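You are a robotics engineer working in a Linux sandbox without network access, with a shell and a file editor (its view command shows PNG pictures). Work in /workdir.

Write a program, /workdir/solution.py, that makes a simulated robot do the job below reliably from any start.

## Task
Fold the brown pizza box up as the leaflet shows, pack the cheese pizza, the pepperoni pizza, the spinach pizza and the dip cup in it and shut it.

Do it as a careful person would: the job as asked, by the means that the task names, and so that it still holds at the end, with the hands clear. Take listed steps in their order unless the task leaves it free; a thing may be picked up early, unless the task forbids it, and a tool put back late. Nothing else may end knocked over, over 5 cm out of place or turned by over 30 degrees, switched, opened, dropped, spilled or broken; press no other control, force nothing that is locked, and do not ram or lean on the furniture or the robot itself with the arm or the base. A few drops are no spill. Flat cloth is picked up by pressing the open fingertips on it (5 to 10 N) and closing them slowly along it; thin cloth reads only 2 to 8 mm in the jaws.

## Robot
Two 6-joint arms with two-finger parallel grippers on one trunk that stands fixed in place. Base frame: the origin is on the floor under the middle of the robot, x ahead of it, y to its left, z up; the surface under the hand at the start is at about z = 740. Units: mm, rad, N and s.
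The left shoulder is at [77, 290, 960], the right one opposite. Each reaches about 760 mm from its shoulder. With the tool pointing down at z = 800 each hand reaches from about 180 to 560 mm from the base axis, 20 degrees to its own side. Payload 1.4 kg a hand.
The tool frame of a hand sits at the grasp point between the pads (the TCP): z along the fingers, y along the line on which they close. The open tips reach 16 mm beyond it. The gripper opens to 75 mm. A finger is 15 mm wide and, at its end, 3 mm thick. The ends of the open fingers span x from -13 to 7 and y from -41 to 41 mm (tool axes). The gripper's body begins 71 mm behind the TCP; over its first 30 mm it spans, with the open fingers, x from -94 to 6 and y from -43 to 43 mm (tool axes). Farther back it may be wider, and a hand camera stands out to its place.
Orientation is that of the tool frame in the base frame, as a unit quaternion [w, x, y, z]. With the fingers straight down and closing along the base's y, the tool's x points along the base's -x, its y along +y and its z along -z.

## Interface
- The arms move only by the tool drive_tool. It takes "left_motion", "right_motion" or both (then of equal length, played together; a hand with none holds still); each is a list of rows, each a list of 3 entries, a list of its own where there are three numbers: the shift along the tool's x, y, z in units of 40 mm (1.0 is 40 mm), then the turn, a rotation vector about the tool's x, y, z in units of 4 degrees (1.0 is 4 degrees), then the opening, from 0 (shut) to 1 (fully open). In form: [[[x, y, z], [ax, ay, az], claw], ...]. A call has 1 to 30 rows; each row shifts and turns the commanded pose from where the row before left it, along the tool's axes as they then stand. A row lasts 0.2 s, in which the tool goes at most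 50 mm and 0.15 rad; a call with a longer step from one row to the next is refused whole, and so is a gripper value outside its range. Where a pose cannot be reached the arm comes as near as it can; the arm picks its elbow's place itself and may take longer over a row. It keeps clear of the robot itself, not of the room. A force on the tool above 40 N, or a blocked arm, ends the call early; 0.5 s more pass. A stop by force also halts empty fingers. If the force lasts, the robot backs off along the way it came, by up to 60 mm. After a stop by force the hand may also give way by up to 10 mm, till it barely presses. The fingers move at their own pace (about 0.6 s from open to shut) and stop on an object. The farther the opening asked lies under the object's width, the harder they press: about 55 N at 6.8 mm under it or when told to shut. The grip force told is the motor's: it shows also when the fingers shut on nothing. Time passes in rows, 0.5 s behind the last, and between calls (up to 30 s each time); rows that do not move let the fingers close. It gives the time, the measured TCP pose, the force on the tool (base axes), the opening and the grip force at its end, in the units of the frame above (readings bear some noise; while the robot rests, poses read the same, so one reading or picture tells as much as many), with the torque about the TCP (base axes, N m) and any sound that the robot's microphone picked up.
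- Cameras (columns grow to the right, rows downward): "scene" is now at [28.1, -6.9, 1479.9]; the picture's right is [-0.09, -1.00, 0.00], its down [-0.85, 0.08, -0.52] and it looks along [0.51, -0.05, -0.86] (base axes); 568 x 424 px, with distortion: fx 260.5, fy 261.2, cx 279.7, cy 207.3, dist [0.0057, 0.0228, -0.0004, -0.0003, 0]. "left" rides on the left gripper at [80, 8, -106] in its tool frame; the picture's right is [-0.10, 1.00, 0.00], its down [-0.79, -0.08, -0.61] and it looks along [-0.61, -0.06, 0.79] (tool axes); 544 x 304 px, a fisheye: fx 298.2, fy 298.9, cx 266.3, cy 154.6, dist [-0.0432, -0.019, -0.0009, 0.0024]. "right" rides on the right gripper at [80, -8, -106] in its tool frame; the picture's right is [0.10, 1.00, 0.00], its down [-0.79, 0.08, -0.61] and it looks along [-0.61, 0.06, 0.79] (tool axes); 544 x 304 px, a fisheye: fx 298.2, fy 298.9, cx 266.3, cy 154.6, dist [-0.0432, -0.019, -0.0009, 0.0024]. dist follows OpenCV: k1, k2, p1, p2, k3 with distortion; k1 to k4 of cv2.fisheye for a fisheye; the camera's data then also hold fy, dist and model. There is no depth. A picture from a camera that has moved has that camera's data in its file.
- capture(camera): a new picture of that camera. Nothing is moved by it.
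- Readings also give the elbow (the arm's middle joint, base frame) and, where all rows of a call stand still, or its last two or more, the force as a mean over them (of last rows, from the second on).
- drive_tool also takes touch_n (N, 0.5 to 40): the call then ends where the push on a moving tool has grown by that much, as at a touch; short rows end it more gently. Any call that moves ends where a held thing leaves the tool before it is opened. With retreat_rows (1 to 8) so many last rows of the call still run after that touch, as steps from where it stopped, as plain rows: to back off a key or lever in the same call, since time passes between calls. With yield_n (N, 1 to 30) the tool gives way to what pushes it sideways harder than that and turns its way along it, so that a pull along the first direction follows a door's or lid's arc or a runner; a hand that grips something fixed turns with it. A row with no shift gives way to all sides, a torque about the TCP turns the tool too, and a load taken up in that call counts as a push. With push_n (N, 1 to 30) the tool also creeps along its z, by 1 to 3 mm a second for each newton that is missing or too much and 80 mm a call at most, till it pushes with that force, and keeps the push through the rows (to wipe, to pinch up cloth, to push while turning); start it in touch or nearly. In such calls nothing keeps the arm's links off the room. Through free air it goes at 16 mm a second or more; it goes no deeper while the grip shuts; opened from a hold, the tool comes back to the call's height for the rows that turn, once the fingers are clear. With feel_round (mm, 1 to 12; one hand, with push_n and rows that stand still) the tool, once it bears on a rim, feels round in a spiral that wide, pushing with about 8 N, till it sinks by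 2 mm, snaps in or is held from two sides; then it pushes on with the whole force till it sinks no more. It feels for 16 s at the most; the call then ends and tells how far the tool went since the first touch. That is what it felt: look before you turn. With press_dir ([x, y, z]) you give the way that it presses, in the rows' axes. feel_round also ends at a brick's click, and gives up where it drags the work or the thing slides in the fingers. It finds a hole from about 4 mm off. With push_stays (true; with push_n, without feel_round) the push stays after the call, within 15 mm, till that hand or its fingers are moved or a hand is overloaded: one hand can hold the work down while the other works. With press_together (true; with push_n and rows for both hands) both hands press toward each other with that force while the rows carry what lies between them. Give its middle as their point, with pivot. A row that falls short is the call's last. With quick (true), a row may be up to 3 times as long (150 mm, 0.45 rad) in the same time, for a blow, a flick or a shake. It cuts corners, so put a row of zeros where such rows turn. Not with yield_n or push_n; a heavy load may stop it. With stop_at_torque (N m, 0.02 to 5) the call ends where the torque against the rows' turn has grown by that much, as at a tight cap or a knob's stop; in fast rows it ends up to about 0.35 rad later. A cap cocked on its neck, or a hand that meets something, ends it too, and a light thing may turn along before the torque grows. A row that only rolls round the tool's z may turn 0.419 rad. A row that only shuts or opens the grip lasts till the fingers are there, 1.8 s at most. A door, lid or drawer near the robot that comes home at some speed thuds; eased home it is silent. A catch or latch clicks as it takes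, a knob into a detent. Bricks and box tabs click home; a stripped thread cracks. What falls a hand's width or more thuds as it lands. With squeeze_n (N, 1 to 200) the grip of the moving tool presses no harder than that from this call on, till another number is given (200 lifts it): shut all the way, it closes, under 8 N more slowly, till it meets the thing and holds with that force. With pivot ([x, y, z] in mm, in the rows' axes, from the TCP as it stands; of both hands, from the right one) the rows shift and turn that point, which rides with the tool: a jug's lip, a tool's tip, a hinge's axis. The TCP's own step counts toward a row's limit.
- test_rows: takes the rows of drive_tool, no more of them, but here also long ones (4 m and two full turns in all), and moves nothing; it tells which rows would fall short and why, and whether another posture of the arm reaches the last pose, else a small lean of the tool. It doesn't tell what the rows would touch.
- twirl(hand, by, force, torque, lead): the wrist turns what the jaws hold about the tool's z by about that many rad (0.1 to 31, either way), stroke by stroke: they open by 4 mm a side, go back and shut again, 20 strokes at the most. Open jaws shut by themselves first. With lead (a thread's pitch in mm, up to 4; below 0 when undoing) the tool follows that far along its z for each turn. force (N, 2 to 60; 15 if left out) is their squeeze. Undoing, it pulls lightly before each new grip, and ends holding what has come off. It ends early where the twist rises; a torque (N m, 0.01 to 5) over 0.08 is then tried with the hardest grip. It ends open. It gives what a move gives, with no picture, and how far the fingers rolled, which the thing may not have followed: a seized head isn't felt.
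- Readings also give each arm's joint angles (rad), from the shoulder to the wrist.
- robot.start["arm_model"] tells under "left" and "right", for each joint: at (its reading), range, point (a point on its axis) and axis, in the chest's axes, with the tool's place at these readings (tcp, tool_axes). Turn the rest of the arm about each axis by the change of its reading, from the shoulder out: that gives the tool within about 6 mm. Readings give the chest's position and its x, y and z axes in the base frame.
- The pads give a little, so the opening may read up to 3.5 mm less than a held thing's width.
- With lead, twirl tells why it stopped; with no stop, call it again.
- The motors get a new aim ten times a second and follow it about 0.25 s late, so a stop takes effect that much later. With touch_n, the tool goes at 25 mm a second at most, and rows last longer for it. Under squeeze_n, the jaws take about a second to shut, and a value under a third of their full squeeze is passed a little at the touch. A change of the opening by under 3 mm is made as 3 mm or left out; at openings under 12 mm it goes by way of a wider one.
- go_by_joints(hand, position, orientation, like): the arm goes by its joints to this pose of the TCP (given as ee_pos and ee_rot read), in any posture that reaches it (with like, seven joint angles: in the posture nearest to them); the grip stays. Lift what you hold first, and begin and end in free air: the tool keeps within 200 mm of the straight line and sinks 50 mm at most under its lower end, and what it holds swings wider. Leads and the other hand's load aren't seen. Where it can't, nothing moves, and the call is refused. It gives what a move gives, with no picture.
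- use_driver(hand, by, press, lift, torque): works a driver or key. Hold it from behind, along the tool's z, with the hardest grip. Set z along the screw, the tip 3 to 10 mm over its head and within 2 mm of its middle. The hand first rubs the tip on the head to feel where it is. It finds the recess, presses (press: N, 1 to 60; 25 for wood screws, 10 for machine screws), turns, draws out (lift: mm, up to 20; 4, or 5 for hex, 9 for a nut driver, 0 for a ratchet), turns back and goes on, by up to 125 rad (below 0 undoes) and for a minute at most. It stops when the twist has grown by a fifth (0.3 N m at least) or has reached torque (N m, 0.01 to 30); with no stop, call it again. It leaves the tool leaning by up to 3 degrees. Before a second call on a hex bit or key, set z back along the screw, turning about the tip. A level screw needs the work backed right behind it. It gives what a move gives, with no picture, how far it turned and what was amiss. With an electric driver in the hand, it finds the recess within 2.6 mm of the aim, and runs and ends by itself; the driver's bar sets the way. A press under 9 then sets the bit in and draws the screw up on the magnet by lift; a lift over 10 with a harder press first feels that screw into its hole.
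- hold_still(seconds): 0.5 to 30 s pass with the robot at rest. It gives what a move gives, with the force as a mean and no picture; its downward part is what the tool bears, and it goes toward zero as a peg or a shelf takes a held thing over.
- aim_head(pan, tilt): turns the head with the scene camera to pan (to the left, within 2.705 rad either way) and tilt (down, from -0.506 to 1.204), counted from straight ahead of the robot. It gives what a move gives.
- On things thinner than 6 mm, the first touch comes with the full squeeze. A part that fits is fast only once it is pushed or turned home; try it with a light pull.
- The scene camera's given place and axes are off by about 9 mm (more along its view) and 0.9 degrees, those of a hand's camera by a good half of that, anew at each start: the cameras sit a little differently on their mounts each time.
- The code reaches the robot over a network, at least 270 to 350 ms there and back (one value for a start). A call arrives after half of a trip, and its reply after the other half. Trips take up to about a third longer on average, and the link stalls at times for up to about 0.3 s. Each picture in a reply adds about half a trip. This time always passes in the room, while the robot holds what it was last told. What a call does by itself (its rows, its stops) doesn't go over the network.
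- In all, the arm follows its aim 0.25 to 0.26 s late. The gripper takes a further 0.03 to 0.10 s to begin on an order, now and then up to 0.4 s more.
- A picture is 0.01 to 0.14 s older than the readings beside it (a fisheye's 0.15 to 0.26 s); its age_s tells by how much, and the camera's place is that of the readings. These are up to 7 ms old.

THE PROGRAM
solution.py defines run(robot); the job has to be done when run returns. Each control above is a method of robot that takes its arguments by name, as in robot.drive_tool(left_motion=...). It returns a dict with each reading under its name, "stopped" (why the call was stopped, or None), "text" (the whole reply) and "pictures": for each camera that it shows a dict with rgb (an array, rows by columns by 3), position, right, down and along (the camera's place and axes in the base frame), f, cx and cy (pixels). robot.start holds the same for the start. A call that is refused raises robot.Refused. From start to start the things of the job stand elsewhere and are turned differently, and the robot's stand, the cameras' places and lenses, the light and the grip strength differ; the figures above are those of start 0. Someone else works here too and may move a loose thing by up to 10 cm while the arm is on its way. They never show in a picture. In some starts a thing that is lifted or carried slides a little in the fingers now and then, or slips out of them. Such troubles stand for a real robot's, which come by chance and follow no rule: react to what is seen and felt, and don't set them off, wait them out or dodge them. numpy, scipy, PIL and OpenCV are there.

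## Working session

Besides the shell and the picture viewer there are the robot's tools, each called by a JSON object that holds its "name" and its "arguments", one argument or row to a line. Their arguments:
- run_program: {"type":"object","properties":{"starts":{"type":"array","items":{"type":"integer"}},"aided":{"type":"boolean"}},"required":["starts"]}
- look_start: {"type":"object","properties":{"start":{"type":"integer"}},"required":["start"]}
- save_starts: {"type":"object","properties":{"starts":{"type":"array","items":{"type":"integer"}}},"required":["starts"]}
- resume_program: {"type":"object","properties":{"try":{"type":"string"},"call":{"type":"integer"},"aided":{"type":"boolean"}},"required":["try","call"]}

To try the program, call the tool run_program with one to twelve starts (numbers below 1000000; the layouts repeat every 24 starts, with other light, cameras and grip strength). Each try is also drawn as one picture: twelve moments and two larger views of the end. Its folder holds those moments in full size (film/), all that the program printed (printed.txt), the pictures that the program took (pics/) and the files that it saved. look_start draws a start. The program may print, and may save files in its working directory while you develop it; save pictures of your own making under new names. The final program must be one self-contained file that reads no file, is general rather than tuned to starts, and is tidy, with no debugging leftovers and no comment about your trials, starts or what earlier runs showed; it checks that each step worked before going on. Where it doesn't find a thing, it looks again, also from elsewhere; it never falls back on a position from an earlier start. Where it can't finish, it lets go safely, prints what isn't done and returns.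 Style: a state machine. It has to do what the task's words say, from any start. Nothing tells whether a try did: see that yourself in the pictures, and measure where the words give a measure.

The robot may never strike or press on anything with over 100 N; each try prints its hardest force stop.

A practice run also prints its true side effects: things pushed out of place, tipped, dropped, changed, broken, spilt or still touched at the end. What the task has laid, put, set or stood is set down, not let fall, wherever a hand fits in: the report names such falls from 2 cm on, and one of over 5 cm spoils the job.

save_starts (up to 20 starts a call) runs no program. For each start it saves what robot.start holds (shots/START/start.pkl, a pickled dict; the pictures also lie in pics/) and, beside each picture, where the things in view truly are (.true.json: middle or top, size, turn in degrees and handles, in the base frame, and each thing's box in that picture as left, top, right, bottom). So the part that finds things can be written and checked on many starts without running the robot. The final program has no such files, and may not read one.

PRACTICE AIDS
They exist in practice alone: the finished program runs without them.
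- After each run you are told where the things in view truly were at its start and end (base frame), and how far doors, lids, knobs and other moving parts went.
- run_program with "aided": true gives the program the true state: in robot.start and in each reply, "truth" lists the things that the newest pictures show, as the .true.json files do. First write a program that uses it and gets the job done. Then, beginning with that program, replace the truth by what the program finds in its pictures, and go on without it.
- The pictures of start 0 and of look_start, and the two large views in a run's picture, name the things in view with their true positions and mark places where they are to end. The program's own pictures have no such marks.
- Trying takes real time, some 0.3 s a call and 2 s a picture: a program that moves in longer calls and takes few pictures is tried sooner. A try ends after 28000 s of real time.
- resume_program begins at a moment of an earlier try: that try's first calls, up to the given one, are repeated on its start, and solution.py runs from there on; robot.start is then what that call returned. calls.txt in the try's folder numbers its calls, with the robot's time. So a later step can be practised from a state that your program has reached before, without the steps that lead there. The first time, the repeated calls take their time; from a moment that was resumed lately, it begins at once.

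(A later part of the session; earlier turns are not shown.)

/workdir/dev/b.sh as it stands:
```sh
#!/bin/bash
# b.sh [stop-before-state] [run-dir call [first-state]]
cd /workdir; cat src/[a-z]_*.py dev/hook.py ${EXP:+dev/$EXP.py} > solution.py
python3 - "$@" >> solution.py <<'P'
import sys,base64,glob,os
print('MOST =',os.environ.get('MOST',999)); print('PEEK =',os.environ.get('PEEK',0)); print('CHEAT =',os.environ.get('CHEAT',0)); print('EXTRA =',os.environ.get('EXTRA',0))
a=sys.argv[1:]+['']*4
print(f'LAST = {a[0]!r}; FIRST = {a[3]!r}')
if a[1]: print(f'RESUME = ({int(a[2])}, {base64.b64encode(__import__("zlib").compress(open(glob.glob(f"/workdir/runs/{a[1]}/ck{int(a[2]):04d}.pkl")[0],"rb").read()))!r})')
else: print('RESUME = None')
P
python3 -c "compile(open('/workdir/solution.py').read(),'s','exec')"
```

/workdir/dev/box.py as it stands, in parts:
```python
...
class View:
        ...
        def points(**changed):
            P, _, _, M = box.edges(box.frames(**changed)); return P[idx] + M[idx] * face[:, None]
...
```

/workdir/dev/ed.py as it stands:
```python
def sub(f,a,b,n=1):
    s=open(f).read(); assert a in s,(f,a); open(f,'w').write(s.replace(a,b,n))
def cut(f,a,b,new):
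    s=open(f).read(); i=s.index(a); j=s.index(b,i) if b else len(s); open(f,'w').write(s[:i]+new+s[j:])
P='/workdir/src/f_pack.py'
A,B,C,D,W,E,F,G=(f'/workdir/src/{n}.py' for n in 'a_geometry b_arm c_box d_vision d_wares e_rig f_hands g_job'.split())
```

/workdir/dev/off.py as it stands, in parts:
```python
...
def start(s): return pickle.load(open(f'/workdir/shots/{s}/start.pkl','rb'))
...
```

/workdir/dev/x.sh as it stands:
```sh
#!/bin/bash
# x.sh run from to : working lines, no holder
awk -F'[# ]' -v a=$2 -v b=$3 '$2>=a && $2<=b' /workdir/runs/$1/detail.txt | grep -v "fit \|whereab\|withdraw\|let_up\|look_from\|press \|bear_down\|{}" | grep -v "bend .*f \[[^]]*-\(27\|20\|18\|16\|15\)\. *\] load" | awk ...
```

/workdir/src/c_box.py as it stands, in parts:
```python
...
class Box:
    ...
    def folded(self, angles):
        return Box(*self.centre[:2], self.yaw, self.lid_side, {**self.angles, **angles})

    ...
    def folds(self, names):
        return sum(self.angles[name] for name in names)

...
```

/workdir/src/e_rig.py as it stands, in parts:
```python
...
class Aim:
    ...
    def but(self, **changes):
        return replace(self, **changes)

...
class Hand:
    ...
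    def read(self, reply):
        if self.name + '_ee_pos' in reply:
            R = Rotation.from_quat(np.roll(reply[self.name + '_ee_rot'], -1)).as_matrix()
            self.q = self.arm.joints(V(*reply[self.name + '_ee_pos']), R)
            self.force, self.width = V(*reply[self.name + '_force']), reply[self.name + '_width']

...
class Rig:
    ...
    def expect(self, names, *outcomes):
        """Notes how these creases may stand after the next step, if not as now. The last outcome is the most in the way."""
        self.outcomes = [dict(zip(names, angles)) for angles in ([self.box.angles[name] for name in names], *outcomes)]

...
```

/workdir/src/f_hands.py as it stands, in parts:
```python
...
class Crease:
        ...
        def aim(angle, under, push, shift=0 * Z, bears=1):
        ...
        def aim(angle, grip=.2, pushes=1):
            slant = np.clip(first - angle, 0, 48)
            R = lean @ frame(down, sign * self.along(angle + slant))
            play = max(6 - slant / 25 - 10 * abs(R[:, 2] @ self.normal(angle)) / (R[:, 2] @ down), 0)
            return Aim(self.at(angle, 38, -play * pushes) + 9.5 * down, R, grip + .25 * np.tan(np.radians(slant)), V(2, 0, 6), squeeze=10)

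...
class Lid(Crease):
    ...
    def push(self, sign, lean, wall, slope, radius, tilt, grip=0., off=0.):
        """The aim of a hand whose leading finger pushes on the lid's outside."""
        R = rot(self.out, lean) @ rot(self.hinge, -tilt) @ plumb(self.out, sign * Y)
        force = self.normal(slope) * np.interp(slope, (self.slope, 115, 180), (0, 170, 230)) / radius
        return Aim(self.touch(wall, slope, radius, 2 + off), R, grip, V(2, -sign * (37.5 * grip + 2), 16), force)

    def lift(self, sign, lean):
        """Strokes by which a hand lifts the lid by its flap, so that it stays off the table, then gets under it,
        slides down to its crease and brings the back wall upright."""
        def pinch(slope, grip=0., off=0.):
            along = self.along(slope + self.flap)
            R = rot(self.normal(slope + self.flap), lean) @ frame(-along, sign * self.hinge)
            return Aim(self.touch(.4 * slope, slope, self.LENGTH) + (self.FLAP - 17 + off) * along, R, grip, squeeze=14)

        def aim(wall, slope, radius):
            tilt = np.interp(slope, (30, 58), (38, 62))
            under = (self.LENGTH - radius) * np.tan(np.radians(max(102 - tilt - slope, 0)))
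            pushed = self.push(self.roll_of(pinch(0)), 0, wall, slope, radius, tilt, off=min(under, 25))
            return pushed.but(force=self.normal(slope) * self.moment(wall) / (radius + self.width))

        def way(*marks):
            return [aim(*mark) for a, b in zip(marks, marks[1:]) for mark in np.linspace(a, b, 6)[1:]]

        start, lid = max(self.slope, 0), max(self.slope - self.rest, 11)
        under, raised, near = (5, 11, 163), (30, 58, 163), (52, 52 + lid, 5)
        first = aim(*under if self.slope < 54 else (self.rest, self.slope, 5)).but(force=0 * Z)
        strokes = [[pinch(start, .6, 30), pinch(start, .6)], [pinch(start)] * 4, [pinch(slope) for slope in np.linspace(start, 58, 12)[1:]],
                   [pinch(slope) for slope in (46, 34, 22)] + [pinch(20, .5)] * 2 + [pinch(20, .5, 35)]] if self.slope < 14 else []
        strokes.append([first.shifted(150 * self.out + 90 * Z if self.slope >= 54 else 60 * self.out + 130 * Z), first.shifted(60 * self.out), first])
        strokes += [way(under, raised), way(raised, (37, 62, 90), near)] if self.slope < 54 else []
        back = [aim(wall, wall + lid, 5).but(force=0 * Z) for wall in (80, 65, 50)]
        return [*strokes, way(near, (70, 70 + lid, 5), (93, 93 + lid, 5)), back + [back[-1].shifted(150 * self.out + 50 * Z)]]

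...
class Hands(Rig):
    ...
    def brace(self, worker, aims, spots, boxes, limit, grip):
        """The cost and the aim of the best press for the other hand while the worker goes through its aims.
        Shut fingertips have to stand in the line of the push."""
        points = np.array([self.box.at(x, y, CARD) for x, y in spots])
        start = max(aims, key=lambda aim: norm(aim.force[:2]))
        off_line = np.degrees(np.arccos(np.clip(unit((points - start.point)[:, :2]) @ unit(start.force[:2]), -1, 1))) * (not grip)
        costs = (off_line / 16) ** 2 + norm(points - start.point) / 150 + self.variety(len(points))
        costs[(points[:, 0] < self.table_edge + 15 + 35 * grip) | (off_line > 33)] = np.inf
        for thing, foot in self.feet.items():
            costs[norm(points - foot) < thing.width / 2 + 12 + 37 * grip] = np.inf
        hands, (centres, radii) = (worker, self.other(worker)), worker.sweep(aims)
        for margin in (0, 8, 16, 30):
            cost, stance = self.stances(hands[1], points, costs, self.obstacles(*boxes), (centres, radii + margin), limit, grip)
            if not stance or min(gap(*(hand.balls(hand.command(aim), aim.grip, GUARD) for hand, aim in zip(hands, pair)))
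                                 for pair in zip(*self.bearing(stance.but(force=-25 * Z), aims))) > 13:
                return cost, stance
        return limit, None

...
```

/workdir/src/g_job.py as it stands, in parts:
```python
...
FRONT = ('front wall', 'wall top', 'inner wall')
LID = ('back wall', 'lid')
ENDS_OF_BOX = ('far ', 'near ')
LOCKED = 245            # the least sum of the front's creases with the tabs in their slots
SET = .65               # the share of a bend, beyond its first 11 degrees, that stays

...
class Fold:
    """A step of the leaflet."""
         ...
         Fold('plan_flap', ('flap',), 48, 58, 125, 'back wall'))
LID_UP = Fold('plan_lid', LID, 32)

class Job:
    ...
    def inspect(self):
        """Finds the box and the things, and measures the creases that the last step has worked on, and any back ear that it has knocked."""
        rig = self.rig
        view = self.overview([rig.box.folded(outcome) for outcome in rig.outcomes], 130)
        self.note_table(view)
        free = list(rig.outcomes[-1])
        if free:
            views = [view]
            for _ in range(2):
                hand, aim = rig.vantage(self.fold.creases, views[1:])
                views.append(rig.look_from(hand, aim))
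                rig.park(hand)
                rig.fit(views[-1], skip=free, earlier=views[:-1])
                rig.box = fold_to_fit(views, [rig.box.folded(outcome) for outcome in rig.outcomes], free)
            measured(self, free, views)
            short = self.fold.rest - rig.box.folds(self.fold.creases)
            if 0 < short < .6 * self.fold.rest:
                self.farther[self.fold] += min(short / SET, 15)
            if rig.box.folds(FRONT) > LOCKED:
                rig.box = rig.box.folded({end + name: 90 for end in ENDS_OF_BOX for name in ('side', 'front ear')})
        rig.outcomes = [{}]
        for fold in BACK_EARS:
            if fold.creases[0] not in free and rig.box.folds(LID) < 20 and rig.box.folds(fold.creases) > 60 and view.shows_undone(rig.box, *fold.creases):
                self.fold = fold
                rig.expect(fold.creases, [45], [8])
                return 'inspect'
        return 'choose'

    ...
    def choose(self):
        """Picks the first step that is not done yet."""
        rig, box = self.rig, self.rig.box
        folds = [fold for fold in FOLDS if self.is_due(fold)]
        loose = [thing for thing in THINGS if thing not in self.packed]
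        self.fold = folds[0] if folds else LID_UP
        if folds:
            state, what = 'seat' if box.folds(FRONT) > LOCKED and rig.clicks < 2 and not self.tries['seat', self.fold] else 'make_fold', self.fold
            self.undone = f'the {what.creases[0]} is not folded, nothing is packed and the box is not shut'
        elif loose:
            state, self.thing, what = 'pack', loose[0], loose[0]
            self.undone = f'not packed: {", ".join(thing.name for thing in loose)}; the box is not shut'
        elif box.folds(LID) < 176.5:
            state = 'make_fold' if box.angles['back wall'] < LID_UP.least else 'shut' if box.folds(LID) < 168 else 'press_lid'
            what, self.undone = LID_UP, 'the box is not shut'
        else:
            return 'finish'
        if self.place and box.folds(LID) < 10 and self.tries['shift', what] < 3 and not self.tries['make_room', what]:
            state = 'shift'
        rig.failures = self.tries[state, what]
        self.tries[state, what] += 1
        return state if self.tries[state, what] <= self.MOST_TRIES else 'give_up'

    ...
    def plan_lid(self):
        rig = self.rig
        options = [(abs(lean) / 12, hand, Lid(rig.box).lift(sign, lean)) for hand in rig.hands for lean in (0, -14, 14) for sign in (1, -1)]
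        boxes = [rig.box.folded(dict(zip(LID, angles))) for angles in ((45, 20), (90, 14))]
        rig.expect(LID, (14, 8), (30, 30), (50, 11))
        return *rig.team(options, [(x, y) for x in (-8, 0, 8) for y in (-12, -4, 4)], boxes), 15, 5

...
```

```bash
cd /workdir; cat > /tmp/e7.py <<'E'
exec(open('/workdir/dev/ed.py').read())
sub(F,"near = (5, 11, 163), (30, 58, 163), (52, 52 + lid, 5)","near = (5, 11, 163), (30, 58, 163), (50, 50 + lid, -2)")
sub(F,"(self.rest, self.slope, 5))","(max(self.rest, 30), self.slope, 0))")
sub(F,"aim(wall, wall + lid, 5).but(force=0 * Z) for wall in (80, 65, 50)","aim(wall, wall + lid, -4).but(force=0 * Z) for wall in (80, 65, 50)")
sub(F,"way(near, (70, 70 + lid, 5), (93, 93 + lid, 5))","way(near, (70, 70 + lid, -6), (93, 93 + lid, -6))")
sub(F,"slides down to its crease and brings the back wall upright.","slides down past its crease and brings the back wall upright.")
sub(G,"rig.expect(LID, (14, 8), (30, 30), (50, 11))","rig.expect(LID, (8, 10), (28, 36), (40, 11))")
sub(G,"boxes), 15, 5","boxes), 15, 10")
sub(G,"LID_UP = Fold('plan_lid', LID, 32)","LID_UP = Fold('plan_lid', LID, 30)")
sub(G,'''            if rig.box.folds(FRONT) > LOCKED:
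                rig.box = rig.box.folded({end + name: 90 for end in ENDS_OF_BOX for name in ('side', 'front ear')})
''','''            if rig.box.folds(FRONT) > LOCKED - 60 * (rig.clicks > 1):
                rig.box = rig.box.folded(LOCKED_FRONT)
''')
sub(G,"SET = .65 ","LOCKED_FRONT = {**dict(zip(FRONT, (90, 85, 95))), **{end + name: 90 for end in ENDS_OF_BOX for name in ('side', 'front ear')}}\nSET = .65 ")
sub(G,'''            state, what = 'seat' if box.folds(FRONT) > LOCKED and rig.clicks < 2 and not self.tries['seat', self.fold] else 'make_fold', self.fold
            self.undone = f'the {what.creases[0]} is not folded, nothing is packed and the box is not shut'
''','''            unseated = box.folds(FRONT) > LOCKED and rig.clicks < 2 and self.tries['seat', FRONT] < 2
            state, what = ('seat', FRONT) if unseated else ('make_fold', self.fold)
            self.undone = f'the {self.fold.creases[0]} is not folded, {len(loose)} things are not packed and the box is not shut'
''')
E
python3 /tmp/e7.py; grep -n "meet\|leant" runs/085_start10/printed.txt | cut -c1-300;  W=170 dev/x.sh 085_start10 266 300 | grep -v place | head -20; W=170 dev/x.sh 085_start6 469 492 | grep -v place | head -20
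```

```text
8:[266 ear] make_fold: a move ended early: left hand out of reach, approached as far as the arm can: row 4 (row 4: the arm would meet the other arm; short by 8.0 mm and 0.017 rad)
#266 got 88/90 83/80 95/99
#266 {inner wall: 99}
#266 == ear t=804
#266 team 3.3 left [109.3 126.6 38.5] [0.14, -0.1, -0.98] holder [-20 290 3] [0.34, 0.34, -0.87]
#269 land r [-20 290 2] off [-3.9 -2.7 6.6] f [0 0 0] load [3.5 4.5 -11.1] F [-0.7 -1.5 14.2]
#273 l [109.3 126.6 38.5] off [-1.5 -0.3 2.7] f [0 0 0] load [1.2 0.5 -3] F [0.5 1.3 2.7]
#274 l [109.3 126.6 38.5] off [0.7 -2 2.2] f [0 0 0] load [1.2 0.4 -2.7] F [-4.8 3 1.2]
#276 l [74 59 38.5] off [-3.7 3.8 -2.2] f [1.6 -1.1 -0] load [2.2 -2 0.4] F [2.8 -1.5 -0.8]
#277 over {far back ear: 135}
#279 l [53.5 94.3 73.5] off [-0.6 -0.2 -3.3] f [0 0 0] load [-0.3 1 4.7] F [1.2 -1.8 -3.4]
#295 got 82/81
#295 == ear t=910
#295 team 2.2 right [-109.4 126.5 38.5] [0.1, 0.14, -0.98] holder [0 290 3] [-0.01, 0.0, -1.0]
#469 got 91/90 75/80 95/100
#469 == ear t=1356
#469 team 3.5 left [113.2 124.2 38.5] [0.15, -0.08, -0.98] holder [0 290 3] [0.49, 0.49, -0.72]
#474 land r [0 290 0.3] off [1.4 5.4 10.6] f [0 0 0] load [3.3 2.8 -6.3] F [-4.2 -7.3 8.2]
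#480 l [113.2 124.2 38.5] off [-2.5 -0.1 -0.1] f [0 0 0] load [1.8 -0.1 -1.9] F [-0.9 1.5 1.6]
#481 l [113.2 124.2 38.5] off [-2.4 -0.4 -2.8] f [0 0 0] load [0.1 0.4 1.2] F [-4.7 2.1 0.4]
#483 l [74 59 38.5] off [-4.9 2.7 -2.6] f [1.6 -1.1 -0] load [3.3 -1.6 2.6] F [0.7 -1.2 3.1]
#484 over {far back ear: 139}
#486 l [53.5 94.3 73.5] off [-0.9 0.5 -4.9] f [0 0 0] load [0.1 0.7 7.2] F [4.8 -1.7 -1.8]
```

```bash
cd /workdir; grep -n "team" runs/085_start*/detail.txt | grep "team [0-9.]* [a-z]* \[ *-\?1[01][0-9].[0-9]* *12[0-9]" | sed 's/runs.085_//; s/.detail.txt:[0-9]*://; s/  */ /g'; sed -n '/^48[5-9]/p' runs/085_start6/calls.txt; awk -F'[# ]' '$2>=484 && $2<=492' runs/085_start6/detail.txt | sed 's/  */ /g' | cut -c1-220
```

```text
start1#284 team 3.5 left [109.3 126.6 38.5] [0.15, -0.08, -0.98] holder [-20. 290. 3.] [0.49, 0.49, -0.72]
start10#266 team 3.3 left [109.3 126.6 38.5] [0.14, -0.1, -0.98] holder [-20. 290. 3.] [0.34, 0.34, -0.87]
start10#295 team 2.2 right [-109.4 126.5 38.5] [0.1, 0.14, -0.98] holder [ 0. 290. 3.] [-0.01, 0.0, -1.0]
start13#290 team 4.3 left [116. 122.1 38.5] [0.28, -0.2, -0.94] holder [ 40. -50. 3.] [-0.0, 0.49, -0.87]
start21#286 team 3.3 right [109.7 126.4 38.5] [0.14, 0.1, -0.98] holder [ 40. -50. 3.] [-0.0, -0.49, -0.87]
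start21#312 team 2.0 left [-108.7 126.9 38.5] [0.11, -0.14, -0.98] holder [ 40. 290. 3.] [0.25, -0.0, -0.97]
start22#375 team 3.5 left [115. 122.8 38.5] [0.16, -0.06, -0.98] holder [-20. -30. 3.] [-0.01, 0.01, -1.0]
start22#401 team 3.6 right [-115.4 122.5 38.5] [0.17, 0.3, -0.94] holder [ 40. 260. 3.] [0.17, -0.17, -0.97]
start3#322 team 4.2 left [116.9 121.2 38.5] [0.14, -0.1, -0.98] holder [ 20. -30. 3.] [-0.0, 0.7, -0.72]
start3#360 team 2.1 right [-111.8 125.1 38.5] [0.11, 0.14, -0.98] holder [ 40. 290. 3.] [0.17, -0.17, -0.97]
start6#469 team 3.5 left [113.2 124.2 38.5] [0.15, -0.08, -0.98] holder [ -0. 290. 3.] [0.49, 0.49, -0.72]
start6#499 team 2.0 right [-103.6 129. 38.5] [0.0, 0.0, -1.0] holder [ 40. 290. 3.] [-0.01, 0.0, -1.0]
start7#409 team 3.5 left [112.6 124.6 38.5] [0.15, -0.09, -0.98] holder [ -0. 290. 3.] [0.49, 0.49, -0.72]
start7#436 team 2.0 right [-114. 123.6 38.5] [0.0, 0.0, -1.0] holder [ 40. 290. 3.] [-0.01, 0.0, -1.0]
485 1410.0 s hold_still
486 1415.4 s drive_tool
487 1420.3 s drive_tool
488 1422.8 s drive_tool
489 1429.6 s drive_tool
#484 over TRUE [406. -32. 2.] 0 {'far back ear': 139}
#486 bend l aim [53.5 94.3 73.5] off [-0.9 0.5 -4.9] f [0. 0. 0.] load [0.1 0.7 7.2] F [ 4.8 -1.7 -1.8] w 26.0 
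#486 bend r aim [ -0. 290. 6.4] off [-2. 4.5 -0.3] f [ 0. 0. -16.] load [ 0.4 -0.9 -15. ] F [ 0.7 1. 15.3] w 59.5 
#488 let_up r aim [ -0. 290. 36.4] off [ 0.7 3. -1.3] f [0. 0. 0.] load [-1.7 -2.2 3.9] F [-1.4 -1.9 -2. ] w 59.5 
#491 whereabouts [4. 4.] 0.0 0.0
#491 fit scene 0.94 [402.7 -33.5 1.6] err [-2.3 -2.5 -0.4]
#491 place [395. -84. 740.] 0 41 326.0 712.0 {'chee': [508.0, 442.0, 752.0], 'pepp': [580.0, -312.0, 752.0], 'spin': [430.0, 500.0, 752.0], 'dip ': [482.0, -330.0, 752.0]}
```

```bash
cd /workdir; cat > /tmp/e8.py <<'E'
exec(open('/workdir/dev/ed.py').read())
sub(F,'''        costs[(points[:, 0] < self''','''        costs += np.maximum((points - start.point)[:, 1] * worker.arm.side - 40, 0) / 30
        costs[(points[:, 0] < self''')
sub(F,"Shut fingertips have to stand in the line of the push.","Shut fingertips have to stand in the line of the push, and the arms had better not cross.")
E
python3 /tmp/e8.py; export OMP_NUM_THREADS=1; (python3 dev/dry.py 3 6 > /tmp/d1.txt 2>&1 &); python3 dev/dry.py 10 2>&1 | tail; sleep 20; cat /tmp/d1.txt
```

```text
The box is folded, packed and shut.
10 230.0 shift[400. -84.] side4.3 side3.5 ear1.6 ear2.8 front2.7 tuck1.7 ear3.6 ear2.0 wing3.7 wing3.9 flap1.4 h55 pack(0.0,0) h66 pack(0.4,0) h66 pack(2.2,0) h67 pack(2.3,0) lid5.6 shut t=1395 cpu=76
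The box is folded, packed and shut.
3 270.0 shift[380.   6.] side3.7 side3.4 ear1.3 ear3.8 front2.7 tuck1.7 ear3.6 ear3.1 wing2.9 wing5.2 shift[395. -84.] flap1.4 h55 pack(0.0,0) h64 pack(0.4,0) h66 pack(2.8,12) h66 pack(2.2,0) lid5.6 shut t=1427 cpu=62
```

```bash
cd /workdir; cat /tmp/d1.txt | tail -2; PEEK=1 dev/b.sh; tail -8 solution.py | cut -c1-100; export OMP_NUM_THREADS=1; (nohup python3 dev/dry.py 0 1 2 4 5 7 8 9 11 12 13 > /tmp/d1.txt 2>&1 &); (nohup python3 dev/dry.py 14 15 16 17 18 19 20 21 22 23 > /tmp/d2.txt 2>&1 &)
```

```text
The box is folded, packed and shut.
3 270.0 shift[380.   6.] side3.7 side3.4 ear1.3 ear3.8 front2.7 tuck1.7 ear3.6 ear3.1 wing2.9 wing5.2 shift[395. -84.] flap1.4 h55 pack(0.0,0) h64 pack(0.4,0) h66 pack(2.8,12) h66 pack(2.2,0) lid5.6 shut t=1427 cpu=62
        except Exception: traceback.print_exc(limit=-3, file=sys.stdout); return
        if state not in ('inspect', 'choose'): Pk(open(f'ck{spy.n:04d}.pkl', 'wb')).dump((JOB, state
MOST = 999
PEEK = 1
CHEAT = 0
EXTRA = 0
LAST = ''; FIRST = ''
RESUME = None
```

{"name": "run_program", "arguments": {
  "starts": [0,2,3,4,5,6,8,9,11,12,14,20],
  "aided": true
}}

```text
start 0: the program ran to its end; ended at 1825 s after 627 calls; force stops 0; side effects: none; picture: runs/088_start0/film.png
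truly, at the start (base frame, mm): brown pizza box middle [489.0, -39.0, 741.0], turned 17.0 degrees; cheese pizza middle [430.0, 383.0, 760.0], turned -99.0 degrees; brown pizza box inside top [489.0, -37.0, 743.0], turned 17.0 degrees; pepperoni pizza middle [512.0, -386.0, 760.0], turned 147.0 degrees; spinach pizza middle [528.0, 368.0, 760.0], turned -19.0 degrees; dip cup middle [416.0, -415.0, 762.0], turned 107.0 degrees; brown pizza box left lid wing middle [318.0, 160.0, 741.0], turned to 0.0 degrees (shut 90.0, open 0.0); brown pizza box left back ear middle [344.0, 43.0, 741.0], turned to 0.0 degrees (shut 90.0, open 0.0); brown pizza box lid middle [420.0, 187.0, 741.0], turned to 0.0 degrees (shut 90.0, open 0.0); brown pizza box back wall middle [454.0, 77.0, 741.0], turned to -0.0 degrees (shut 90.0, open 0.0); brown pizza box left side middle [378.0, -72.0, 741.0], turned to 0.0 degrees (shut 90.0, open 0.0); brown pizza box left front ear middle [414.0, -189.0, 741.0], turned to -0.0 degrees (shut 90.0, open 0.0); brown pizza box lid flap middle [388.0, 294.0, 741.0], turned to 0.0 degrees (shut 90.0, open 0.0); brown pizza box right lid wing middle [521.0, 221.0, 741.0], turned to 0.0 degrees (shut 90.0, open 0.0); brown pizza box right back ear middle [565.0, 110.0, 741.0], turned to 0.0 degrees (shut 90.0, open 0.0); brown pizza box front wall middle [524.0, -154.0, 741.0], turned to -0.0 degrees (shut 90.0, open 0.0)
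truly, at the end (base frame, mm): brown pizza box middle [394.0, -65.0, 741.0], turned -1.0 degrees; cheese pizza middle [354.0, -23.0, 751.0], turned -146.0 degrees; brown pizza box inside top [394.0, -63.0, 743.0], turned -1.0 degrees; pepperoni pizza middle [355.0, -102.0, 751.0], turned -160.0 degrees; spinach pizza middle [438.0, -23.0, 751.0], turned -25.0 degrees; dip cup middle [435.0, -104.0, 753.0], turned -108.0 degrees; serving board middle [464.0, -400.0, 746.0], turned 107.0 degrees; serving board middle [479.0, 376.0, 746.0], turned -99.0 degrees; brown pizza box wall top middle [392.0, -158.0, 790.0], turned to 90.2 degrees (shut 90.0, open 0.0); brown pizza box front wall middle [392.0, -162.0, 766.0], turned to 89.4 degrees (shut 90.0, open 0.0); brown pizza box inner wall middle [392.0, -155.0, 766.0], turned to 89.0 degrees (shut 90.0, open 0.0); brown pizza box lid flap middle [392.0, -150.0, 771.0], turned to 87.4 degrees (shut 90.0, open 0.0)
truly, parts that move: brown pizza box left lid wing turns from 90 (shut) to 0 (open) degrees: 0 at the start, 0 to 172 on the way, 103 at the end; brown pizza box left back ear turns from 90 (shut) to 0 (open) degrees: 0 at the start, -59 to 147.6 on the way, 89.5 at the end; brown pizza box lid turns from 90 (shut) to 0 (open) degrees: 0 at the start, 0 to 92.1 on the way, 92.1 at the end; brown pizza box back wall turns from 90 (shut) to 0 (open) degrees: -0 at the start, -0.1 to 91.3 on the way, 87.4 at the end; brown pizza box left side turns from 90 (shut) to 0 (open) degrees: 0 at the start, -0.1 to 154.7 on the way, 91 at the end; brown pizza box left front ear turns from 90 (shut) to 0 (open) degrees: -0 at the start, -59.1 to 149.2 on the way, 89.6 at the end; brown pizza box lid flap turns from 90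 (shut) to 0 (open) degrees: 0 at the start, 0 to 112 on the way, 87.4 at the end; brown pizza box right lid wing turns from 90 (shut) to 0 (open) degrees: 0 at the start, 0 to 172 on the way, 103 at the end
[6 calibrate] [47 shift] [67 shift] [87 side] got 92/93 -36/-35 -37/-35
[126 side] got 92/92 -33/-32 -32/-32
[157 ear] got 90/90 92/92
[184 ear] got 90/89 92/92
[212 front] got 49/51 64/42 0/20
[248 tuck] #262 heard: click, click
got 91/89 75/90 95/89
[279 ear] got 84/84
[305 ear] got 89/88
[333 wing] got 103/104
[372 wing] got 105/104
[403 flap] got 66/66
[438 pack] [460 pack] [481 pack] [503 pack] [524 lid] [524 make_room] [524 shift] [541 lid] [541 make_room] [541 shift] [558 lid] got 40/42 13/11
[592 shut] got 87/87 92/92 64/87
[627 finish] The box is folded, packed and shut.
[627 None]

start 2: the program ran to its end; ended at 2230 s after 738 calls; force stops 0; side effects: none; picture: runs/088_start2/film.png
truly, at the start (base frame, mm): brown pizza box middle [403.0, -132.0, 741.0], turned 5.0 degrees; cheese pizza middle [681.0, 343.0, 760.0], turned 105.0 degrees; brown pizza box inside top [403.0, -131.0, 743.0], turned 5.0 degrees; pepperoni pizza middle [583.0, -446.0, 760.0], turned 89.0 degrees; spinach pizza middle [584.0, 317.0, 760.0], turned -175.0 degrees; dip cup middle [507.0, -380.0, 762.0], turned 49.0 degrees; brown pizza box left side middle [288.0, -142.0, 741.0], turned to 0.0 degrees (shut 90.0, open 0.0); brown pizza box front wall middle [414.0, -253.0, 741.0], turned to -0.0 degrees (shut 90.0, open 0.0); brown pizza box left front ear middle [299.0, -264.0, 741.0], turned to -0.0 degrees (shut 90.0, open 0.0); brown pizza box wall top middle [416.0, -280.0, 741.0], turned to -0.0 degrees (shut 90.0, open 0.0); brown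 pizza box inner wall middle [419.0, -307.0, 741.0], turned to 0.0 degrees (shut 90.0, open 0.0); brown pizza box back wall middle [393.0, -12.0, 741.0], turned to -0.0 degrees (shut 90.0, open 0.0); brown pizza box left back ear middle [278.0, -23.0, 741.0], turned to 0.0 degrees (shut 90.0, open 0.0); brown pizza box right side middle [519.0, -122.0, 741.0], turned to 0.0 degrees (shut 90.0, open 0.0); brown pizza box right front ear middle [529.0, -244.0, 741.0], turned to -0.0 degrees (shut 90.0, open 0.0); brown pizza box right back ear middle [508.0, -2.0, 741.0], turned to 0.0 degrees (shut 90.0, open 0.0)
truly, at the end (base frame, mm): brown pizza box middle [407.0, -91.0, 741.0], turned 0.0 degrees; cheese pizza middle [449.0, -53.0, 751.0], turned 31.0 degrees; brown pizza box inside top [407.0, -89.0, 743.0], turned 0.0 degrees; pepperoni pizza middle [583.0, -446.0, 760.0], turned 89.0 degrees; spinach pizza middle [366.0, -49.0, 751.0], turned 149.0 degrees; dip cup middle [365.0, -124.0, 753.0], turned 104.0 degrees; serving board middle [545.0, -413.0, 746.0], turned 49.0 degrees; brown pizza box wall top middle [408.0, -184.0, 790.0], turned to 79.8 degrees (shut 90.0, open 0.0); brown pizza box front wall middle [408.0, -187.0, 766.0], turned to 89.5 degrees (shut 90.0, open 0.0); brown pizza box lid flap middle [408.0, -176.0, 777.0], turned to 88.7 degrees (shut 90.0, open 0.0); brown pizza box inner wall middle [408.0, -180.0, 767.0], turned to 99.2 degrees (shut 90.0, open 0.0); serving board middle [632.0, 330.0, 746.0], turned 105.0 degrees
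truly, parts that move: brown pizza box left side turns from 90 (shut) to 0 (open) degrees: 0 at the start, 0 to 153 on the way, 91.3 at the end; brown pizza box front wall turns from 90 (shut) to 0 (open) degrees: -0 at the start, -1.1 to 90.6 on the way, 89.5 at the end; brown pizza box left front ear turns from 90 (shut) to 0 (open) degrees: -0 at the start, -53.2 to 151.5 on the way, 89.6 at the end; brown pizza box wall top turns from 90 (shut) to 0 (open) degrees: -0 at the start, -0 to 98.7 on the way, 79.8 at the end; brown pizza box inner wall turns from 90 (shut) to 0 (open) degrees: 0 at the start, 0 to 110.3 on the way, 99.2 at the end; brown pizza box back wall turns from 90 (shut) to 0 (open) degrees: -0 at the start, -0 to 90.5 on the way, 87.2 at the end; brown pizza box left back ear turns from 90 (shut) to 0 (open) degrees: 0 at the start, -53.2 to 146.3 on the way, 89.5 at the end; brown pizza box right side turns from 90 (shut) to 0 (open) degrees: 0 at the start, 0 to 158.5 on the way, 88.9 at the end
[6 calibrate] [47 shift] [68 shift] [88 side] make_fold: the finger has slipped off the card
got 0/0 0/0 1/0
[124 side] got 95/95 -41/-40 -37/-40
[164 side] make_fold: the finger has slipped off the card
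got 1/0 0/0 2/0
[200 side] got 92/91 -30/-28 -29/-28
[238 ear] got 95/93 92/92
[267 ear] got 92/91 91/92
[295 front] got 51/52 52/56 12/2
[330 tuck] #344 heard: click, click
got 89/90 83/80 92/99
[360 ear] got 82/81
[386 ear] got 89/87
[412 wing] make_fold: the finger has slipped off the card
got 1/0
[449 wing] got 104/104
[492 wing] got 104/104
[531 flap] got 67/66
[567 pack] [589 pack] pack: the pepperoni pizza is not found
[602 pack] pack: the pepperoni pizza is not found
[615 pack] [624 pack] [646 pack] [666 lid] got 40/41 13/12
[701 shut] got 95/87 83/90 64/89
[738 finish] The box is folded, packed and shut.
[738 None]

start 3: the program ran to its end; ended at 1695 s after 598 calls; force stops 0; side effects: none; picture: runs/088_start3/film.png
truly, at the start (base frame, mm): brown pizza box middle [499.0, 74.0, 741.0], turned 4.0 degrees; cheese pizza middle [417.0, 507.0, 760.0], turned -29.0 degrees; brown pizza box inside top [498.0, 75.0, 743.0], turned 4.0 degrees; pepperoni pizza middle [495.0, -275.0, 760.0], turned 155.0 degrees; spinach pizza middle [466.0, 595.0, 760.0], turned 51.0 degrees; dip cup middle [405.0, -317.0, 762.0], turned 115.0 degrees; brown pizza box left back ear middle [375.0, 186.0, 741.0], turned to 0.0 degrees (shut 90.0, open 0.0); brown pizza box left lid wing middle [376.0, 305.0, 741.0], turned to 0.0 degrees (shut 90.0, open 0.0); brown pizza box back wall middle [490.0, 194.0, 741.0], turned to -0.0 degrees (shut 90.0, open 0.0); brown pizza box left side middle [383.0, 66.0, 741.0], turned to 0.0 degrees (shut 90.0, open 0.0); brown pizza box lid middle [482.0, 309.0, 741.0], turned to 0.0 degrees (shut 90.0, open 0.0); serving board middle [450.0, -296.0, 746.0], turned 115.0 degrees; brown pizza box lid flap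 middle [475.0, 420.0, 741.0], turned to 0.0 degrees (shut 90.0, open 0.0); brown pizza box right lid wing middle [588.0, 320.0, 741.0], turned to 0.0 degrees (shut 90.0, open 0.0); brown pizza box right back ear middle [605.0, 202.0, 741.0], turned to 0.0 degrees (shut 90.0, open 0.0); brown pizza box left front ear middle [392.0, -57.0, 741.0], turned to -0.0 degrees (shut 90.0, open 0.0)
truly, at the end (base frame, mm): brown pizza box middle [404.0, -84.0, 741.0], turned 0.0 degrees; cheese pizza middle [365.0, -42.0, 751.0], turned -93.0 degrees; brown pizza box inside top [404.0, -82.0, 743.0], turned 0.0 degrees; pepperoni pizza middle [364.0, -120.0, 751.0], turned -168.0 degrees; spinach pizza middle [466.0, 595.0, 760.0], turned 51.0 degrees; dip cup middle [405.0, -317.0, 762.0], turned 115.0 degrees; serving board middle [441.0, 551.0, 746.0], turned -29.0 degrees; serving board middle [450.0, -296.0, 746.0], turned 115.0 degrees; brown pizza box lid flap middle [403.0, 251.0, 760.0], turned to 70.7 degrees (shut 90.0, open 0.0); brown pizza box wall top middle [404.0, -177.0, 790.0], turned to 89.8 degrees (shut 90.0, open 0.0); brown pizza box front wall middle [404.0, -180.0, 766.0], turned to 89.4 degrees (shut 90.0, open 0.0); brown pizza box inner wall middle [404.0, -173.0, 766.0], turned to 89.4 degrees (shut 90.0, open 0.0); brown pizza box left lid wing middle [318.0, 156.0, 760.0], turned to 95.1 degrees (shut 90.0, open 0.0)
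truly, parts that move: brown pizza box left back ear turns from 90 (shut) to 0 (open) degrees: 0 at the start, -61.9 to 151.3 on the way, 90.1 at the end; brown pizza box left lid wing turns from 90 (shut) to 0 (open) degrees: 0 at the start, -0.1 to 158.7 on the way, 95.1 at the end; brown pizza box back wall turns from 90 (shut) to 0 (open) degrees: -0 at the start, -0.6 to -0 on the way, 0 at the end; brown pizza box left side turns from 90 (shut) to 0 (open) degrees: 0 at the start, 0 to 155.6 on the way, 89.7 at the end; brown pizza box lid turns from 90 (shut) to 0 (open) degrees: 0 at the start, 0 to 0.5 on the way, -0 at the end; brown pizza box lid flap turns from 90 (shut) to 0 (open) degrees: 0 at the start, 0 to 120.1 on the way, 70.7 at the end; brown pizza box right lid wing turns from 90 (shut) to 0 (open) degrees: 0 at the start, 0 to 172 on the way, 103.4 at the end; brown pizza box right back ear turns from 90 (shut) to 0 (open) degrees: 0 at the start, -65 to 145.3 on the way, 86.5 at the end
[6 calibrate] [47 shift] [68 side] got 93/93 -37/-36 -36/-36
[107 side] got 93/93 -36/-34 -31/-34
[140 ear] got 95/92 92/92
[169 ear] got 91/86 94/92
[197 front] got 53/52 52/48 8/14
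[233 tuck] #249 heard: click, click
got 90/89 56/90 95/89
[266 ear] got 87/87
[291 ear] got 92/90
[321 wing] got 103/104
[363 wing] got 97/95
[396 flap] got 72/71
[432 shift] [451 pack] [473 pack] [494 pack] pack: the spinach pizza is not found
[507 pack] pack: the spinach pizza is not found
[520 pack] pack: the spinach pizza is not found
[566 pack] pack: the spinach pizza is not found
[579 pack] pack: the spinach pizza is not found
[592 give_up] Not finished: not packed: spinach pizza, dip cup; the box is not shut
[598 None]

start 4: the program ran to its end; ended at 1955 s after 693 calls; force stops 1, the hardest at 40 N; side effects: none; picture: runs/088_start4/film.png
truly, at the start (base frame, mm): brown pizza box middle [466.0, -72.0, 741.0], turned 5.0 degrees; cheese pizza middle [469.0, 381.0, 760.0], turned -53.0 degrees; brown pizza box inside top [466.0, -70.0, 743.0], turned 5.0 degrees; pepperoni pizza middle [594.0, -483.0, 760.0], turned 113.0 degrees; spinach pizza middle [548.0, 441.0, 760.0], turned 27.0 degrees; dip cup middle [498.0, -454.0, 762.0], turned 73.0 degrees; brown pizza box left front ear middle [362.0, -204.0, 741.0], turned to -0.0 degrees (shut 90.0, open 0.0); brown pizza box left side middle [351.0, -82.0, 741.0], turned to 0.0 degrees (shut 90.0, open 0.0); brown pizza box front wall middle [477.0, -192.0, 741.0], turned to -0.0 degrees (shut 90.0, open 0.0); brown pizza box wall top middle [479.0, -219.0, 741.0], turned to -0.0 degrees (shut 90.0, open 0.0); brown pizza box inner wall middle [482.0, -246.0, 741.0], turned to 0.0 degrees (shut 90.0, open 0.0); brown pizza box left back ear middle [340.0, 37.0, 741.0], turned to 0.0 degrees (shut 90.0, open 0.0); brown pizza box right front ear middle [592.0, -183.0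, 741.0], turned to -0.0 degrees (shut 90.0, open 0.0); brown pizza box back wall middle [454.0, 49.0, 741.0], turned to -0.0 degrees (shut 90.0, open 0.0); brown pizza box right side middle [581.0, -61.0, 741.0], turned to 0.0 degrees (shut 90.0, open 0.0); brown pizza box lid flap middle [433.0, 274.0, 741.0], turned to 0.0 degrees (shut 90.0, open 0.0)
truly, at the end (base frame, mm): brown pizza box middle [390.0, -82.0, 741.0], turned -1.0 degrees; cheese pizza middle [349.0, -40.0, 751.0], turned -99.0 degrees; brown pizza box inside top [390.0, -80.0, 743.0], turned -1.0 degrees; pepperoni pizza middle [432.0, -121.0, 751.0], turned 82.0 degrees; spinach pizza middle [548.0, 441.0, 760.0], turned 27.0 degrees; dip cup middle [498.0, -454.0, 762.0], turned 73.0 degrees; serving board middle [508.0, 411.0, 746.0], turned -53.0 degrees; serving board middle [546.0, -468.0, 746.0], turned 73.0 degrees; brown pizza box lid flap middle [395.0, 253.0, 760.0], turned to 66.6 degrees (shut 90.0, open 0.0); brown pizza box wall top middle [389.0, -175.0, 790.0], turned to 80.6 degrees (shut 90.0, open 0.0); brown pizza box left front ear middle [327.0, -174.0, 765.0], turned to 89.6 degrees (shut 90.0, open 0.0); brown pizza box front wall middle [389.0, -179.0, 766.0], turned to 89.5 degrees (shut 90.0, open 0.0); brown pizza box inner wall middle [389.0, -172.0, 767.0], turned to 98.4 degrees (shut 90.0, open 0.0); brown pizza box left lid wing middle [311.0, 159.0, 760.0], turned to 103.5 degrees (shut 90.0, open 0.0); brown pizza box right front ear middle [452.0, -176.0, 766.0], turned to 89.7 degrees (shut 90.0, open 0.0)
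truly, parts that move: brown pizza box left front ear turns from 90 (shut) to 0 (open) degrees: -0 at the start, -68.6 to 148 on the way, 89.6 at the end; brown pizza box left side turns from 90 (shut) to 0 (open) degrees: 0 at the start, 0 to 157.7 on the way, 90.8 at the end; brown pizza box front wall turns from 90 (shut) to 0 (open) degrees: -0 at the start, -0 to 90.6 on the way, 89.5 at the end; brown pizza box wall top turns from 90 (shut) to 0 (open) degrees: -0 at the start, -0 to 98.5 on the way, 80.6 at the end; brown pizza box inner wall turns from 90 (shut) to 0 (open) degrees: 0 at the start, 0 to 110.9 on the way, 98.4 at the end; brown pizza box left back ear turns from 90 (shut) to 0 (open) degrees: 0 at the start, -68.6 to 149.2 on the way, 89.1 at the end; brown pizza box right front ear turns from 90 (shut) to 0 (open) degrees: -0 at the start, -61.5 to 150.3 on the way, 89.7 at the end; brown pizza box back wall turns from 90 (shut) to 0 (open) degrees: -0 at the start, -2.3 to 0.1 on the way, 0.1 at the end
[6 calibrate] [47 shift] [67 side] make_fold: the finger has slipped off the card
got 1/1 -1/0 2/0
[103 side] got 93/93 -34/-33 -32/-33
[145 side] got 94/94 -39/-38 -37/-38
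[179 ear] got 93/90 92/92
[207 ear] got 94/92 91/92
[236 front] got 52/51 52/42 7/19
[272 tuck] got 90/90 83/78 89/101
[303 seat] #310 heard: click, click
[315 ear] got 51/48
[340 shift] [361 shift] [380 shift] [402 ear] got 91/89
[427 ear] got 91/89
[455 wing] got 103/104
[495 wing] got 105/104
[530 flap] got 68/67
[565 pack] [587 pack] [609 pack] pack: the spinach pizza is not found
[622 pack] pack: the spinach pizza is not found
[635 pack] pack: the spinach pizza is not found
[659 pack] pack: the spinach pizza is not found
[672 pack] pack: the spinach pizza is not found
[687 give_up] Not finished: not packed: spinach pizza, dip cup; the box is not shut
[693 None]

start 5: the program ran to its end; ended at 2477 s after 804 calls; force stops 5, the hardest at 44 N; side effects: none; picture: runs/088_start5/film.png
truly, at the start (base frame, mm): brown pizza box middle [475.0, -179.0, 741.0], turned -4.0 degrees; cheese pizza middle [622.0, 470.0, 760.0], turned -140.0 degrees; brown pizza box inside top [475.0, -178.0, 743.0], turned -4.0 degrees; pepperoni pizza middle [465.0, -477.0, 760.0], turned -20.0 degrees; spinach pizza middle [686.0, 393.0, 760.0], turned -60.0 degrees; dip cup middle [552.0, -427.0, 762.0], turned -60.0 degrees; brown pizza box left front ear middle [350.0, -293.0, 741.0], turned to -0.0 degrees (shut 90.0, open 0.0); brown pizza box left side middle [359.0, -170.0, 741.0], turned to 0.0 degrees (shut 90.0, open 0.0); brown pizza box left lid wing middle [388.0, 68.0, 741.0], turned to 0.0 degrees (shut 90.0, open 0.0); brown pizza box left back ear middle [369.0, -51.0, 741.0], turned to 0.0 degrees (shut 90.0, open 0.0); brown pizza box front wall middle [465.0, -300.0, 741.0], turned to -0.0 degrees (shut 90.0, open 0.0); brown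 pizza box wall top middle [463.0, -327.0, 741.0], turned to -0.0 degrees (shut 90.0, open 0.0); brown pizza box inner wall middle [461.0, -354.0, 741.0], turned to 0.0 degrees (shut 90.0, open 0.0); brown pizza box lid middle [493.0, 56.0, 741.0], turned to 0.0 degrees (shut 90.0, open 0.0); brown pizza box back wall middle [484.0, -59.0, 741.0], turned to -0.0 degrees (shut 90.0, open 0.0); brown pizza box lid flap middle [502.0, 167.0, 741.0], turned to 0.0 degrees (shut 90.0, open 0.0)
truly, at the end (base frame, mm): brown pizza box middle [453.0, -49.0, 741.0], turned 7.0 degrees; cheese pizza middle [489.0, -14.0, 751.0], turned -152.0 degrees; brown pizza box inside top [453.0, -47.0, 743.0], turned 7.0 degrees; pepperoni pizza middle [416.0, -88.0, 751.0], turned 52.0 degrees; spinach pizza middle [404.0, -29.0, 751.0], turned -173.0 degrees; dip cup middle [502.0, -85.0, 753.0], turned -18.0 degrees; serving board middle [509.0, -452.0, 746.0], turned -60.0 degrees; serving board middle [654.0, 431.0, 746.0], turned -140.0 degrees
truly, parts that move: brown pizza box left front ear turns from 90 (shut) to 0 (open) degrees: -0 at the start, -64.6 to 147.9 on the way, 89.6 at the end; brown pizza box left side turns from 90 (shut) to 0 (open) degrees: 0 at the start, -1.5 to 156.4 on the way, 90.9 at the end; brown pizza box left lid wing turns from 90 (shut) to 0 (open) degrees: 0 at the start, 0 to 172 on the way, 103.2 at the end; brown pizza box left back ear turns from 90 (shut) to 0 (open) degrees: 0 at the start, -64.6 to 144.9 on the way, 87.8 at the end; brown pizza box front wall turns from 90 (shut) to 0 (open) degrees: -0 at the start, -0.6 to 90.6 on the way, 89.4 at the end; brown pizza box wall top turns from 90 (shut) to 0 (open) degrees: -0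 at the start, -0 to 98.3 on the way, 90.3 at the end; brown pizza box inner wall turns from 90 (shut) to 0 (open) degrees: 0 at the start, 0 to 110.4 on the way, 88.8 at the end; brown pizza box lid turns from 90 (shut) to 0 (open) degrees: 0 at the start, -0.5 to 89.3 on the way, 50.5 at the end
[6 calibrate] [47 shift] [68 side] got 95/94 -41/-40 -38/-40
[105 side] got 94/94 -37/-36 -34/-36
[138 ear] got 94/92 92/92
[168 ear] got 93/88 95/92
[196 front] got 50/52 65/47 0/15
[230 tuck] #245 heard: click, click
got 90/89 76/90 95/89
[262 ear] got 78/78
[288 ear] got 89/86
[316 wing] make_fold: a move ended early: stopped in row 4 (left hand): the arm was blocked (hand on something outside); the commanded pose is now the measured one
got 7/6
[352 wing] got 103/104
[392 wing] got 105/104
[425 flap] got 72/70
[460 shift] [481 pack] [503 pack] [524 pack] [546 pack] [566 lid] [566 make_room] [566 shift] [589 lid] got 14/29 59/45
[625 lid] solution.py:1223: RuntimeWarning: invalid value encountered in divide
  force = self.normal(slope) * np.interp(slope, (self.slope, 115, 180), (0, 170, 230)) / radius
make_fold: the box is not where it was
got 28/29 45/45
[647 lid] got 37/37 39/38
[680 shut] shut: a move ended early: stopped in row 3 (left hand): the force on the tool passed its limit at 41 N (the readings are from after the stop); the commanded pose is now the measured one
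got 49/51 53/50 71/68
[706 shut] shut: a move ended early: stopped in row 3 (left hand): the force on the tool passed its limit at 44 N (the readings are from after the stop); the commanded pose is now the measured one
got 51/51 50/50 71/68
[729 shut] shut: a move ended early: stopped in row 3 (left hand): the force on the tool passed its limit at 43 N (the readings are from after the stop); the commanded pose is now the measured one
got 53/52 50/51 74/71
[752 shut] shut: a move ended early: stopped in row 3 (left hand): the force on the tool passed its limit at 42 N (the readings are from after the stop); the commanded pose is now the measured one
got 52/52 51/51 75/71
[775 shut] shut: a move ended early: stopped in row 5 (left hand): the force on the tool passed its limit at 40 N (the readings are from after the stop); the commanded pose is now the measured one
got 52/51 49/50 73/71
[798 give_up] Not finished: the box is not shut
[804 None]

start 6: the program ran to its end; ended at 2411 s after 816 calls; force stops 0; side effects: none; picture: runs/088_start6/film.png
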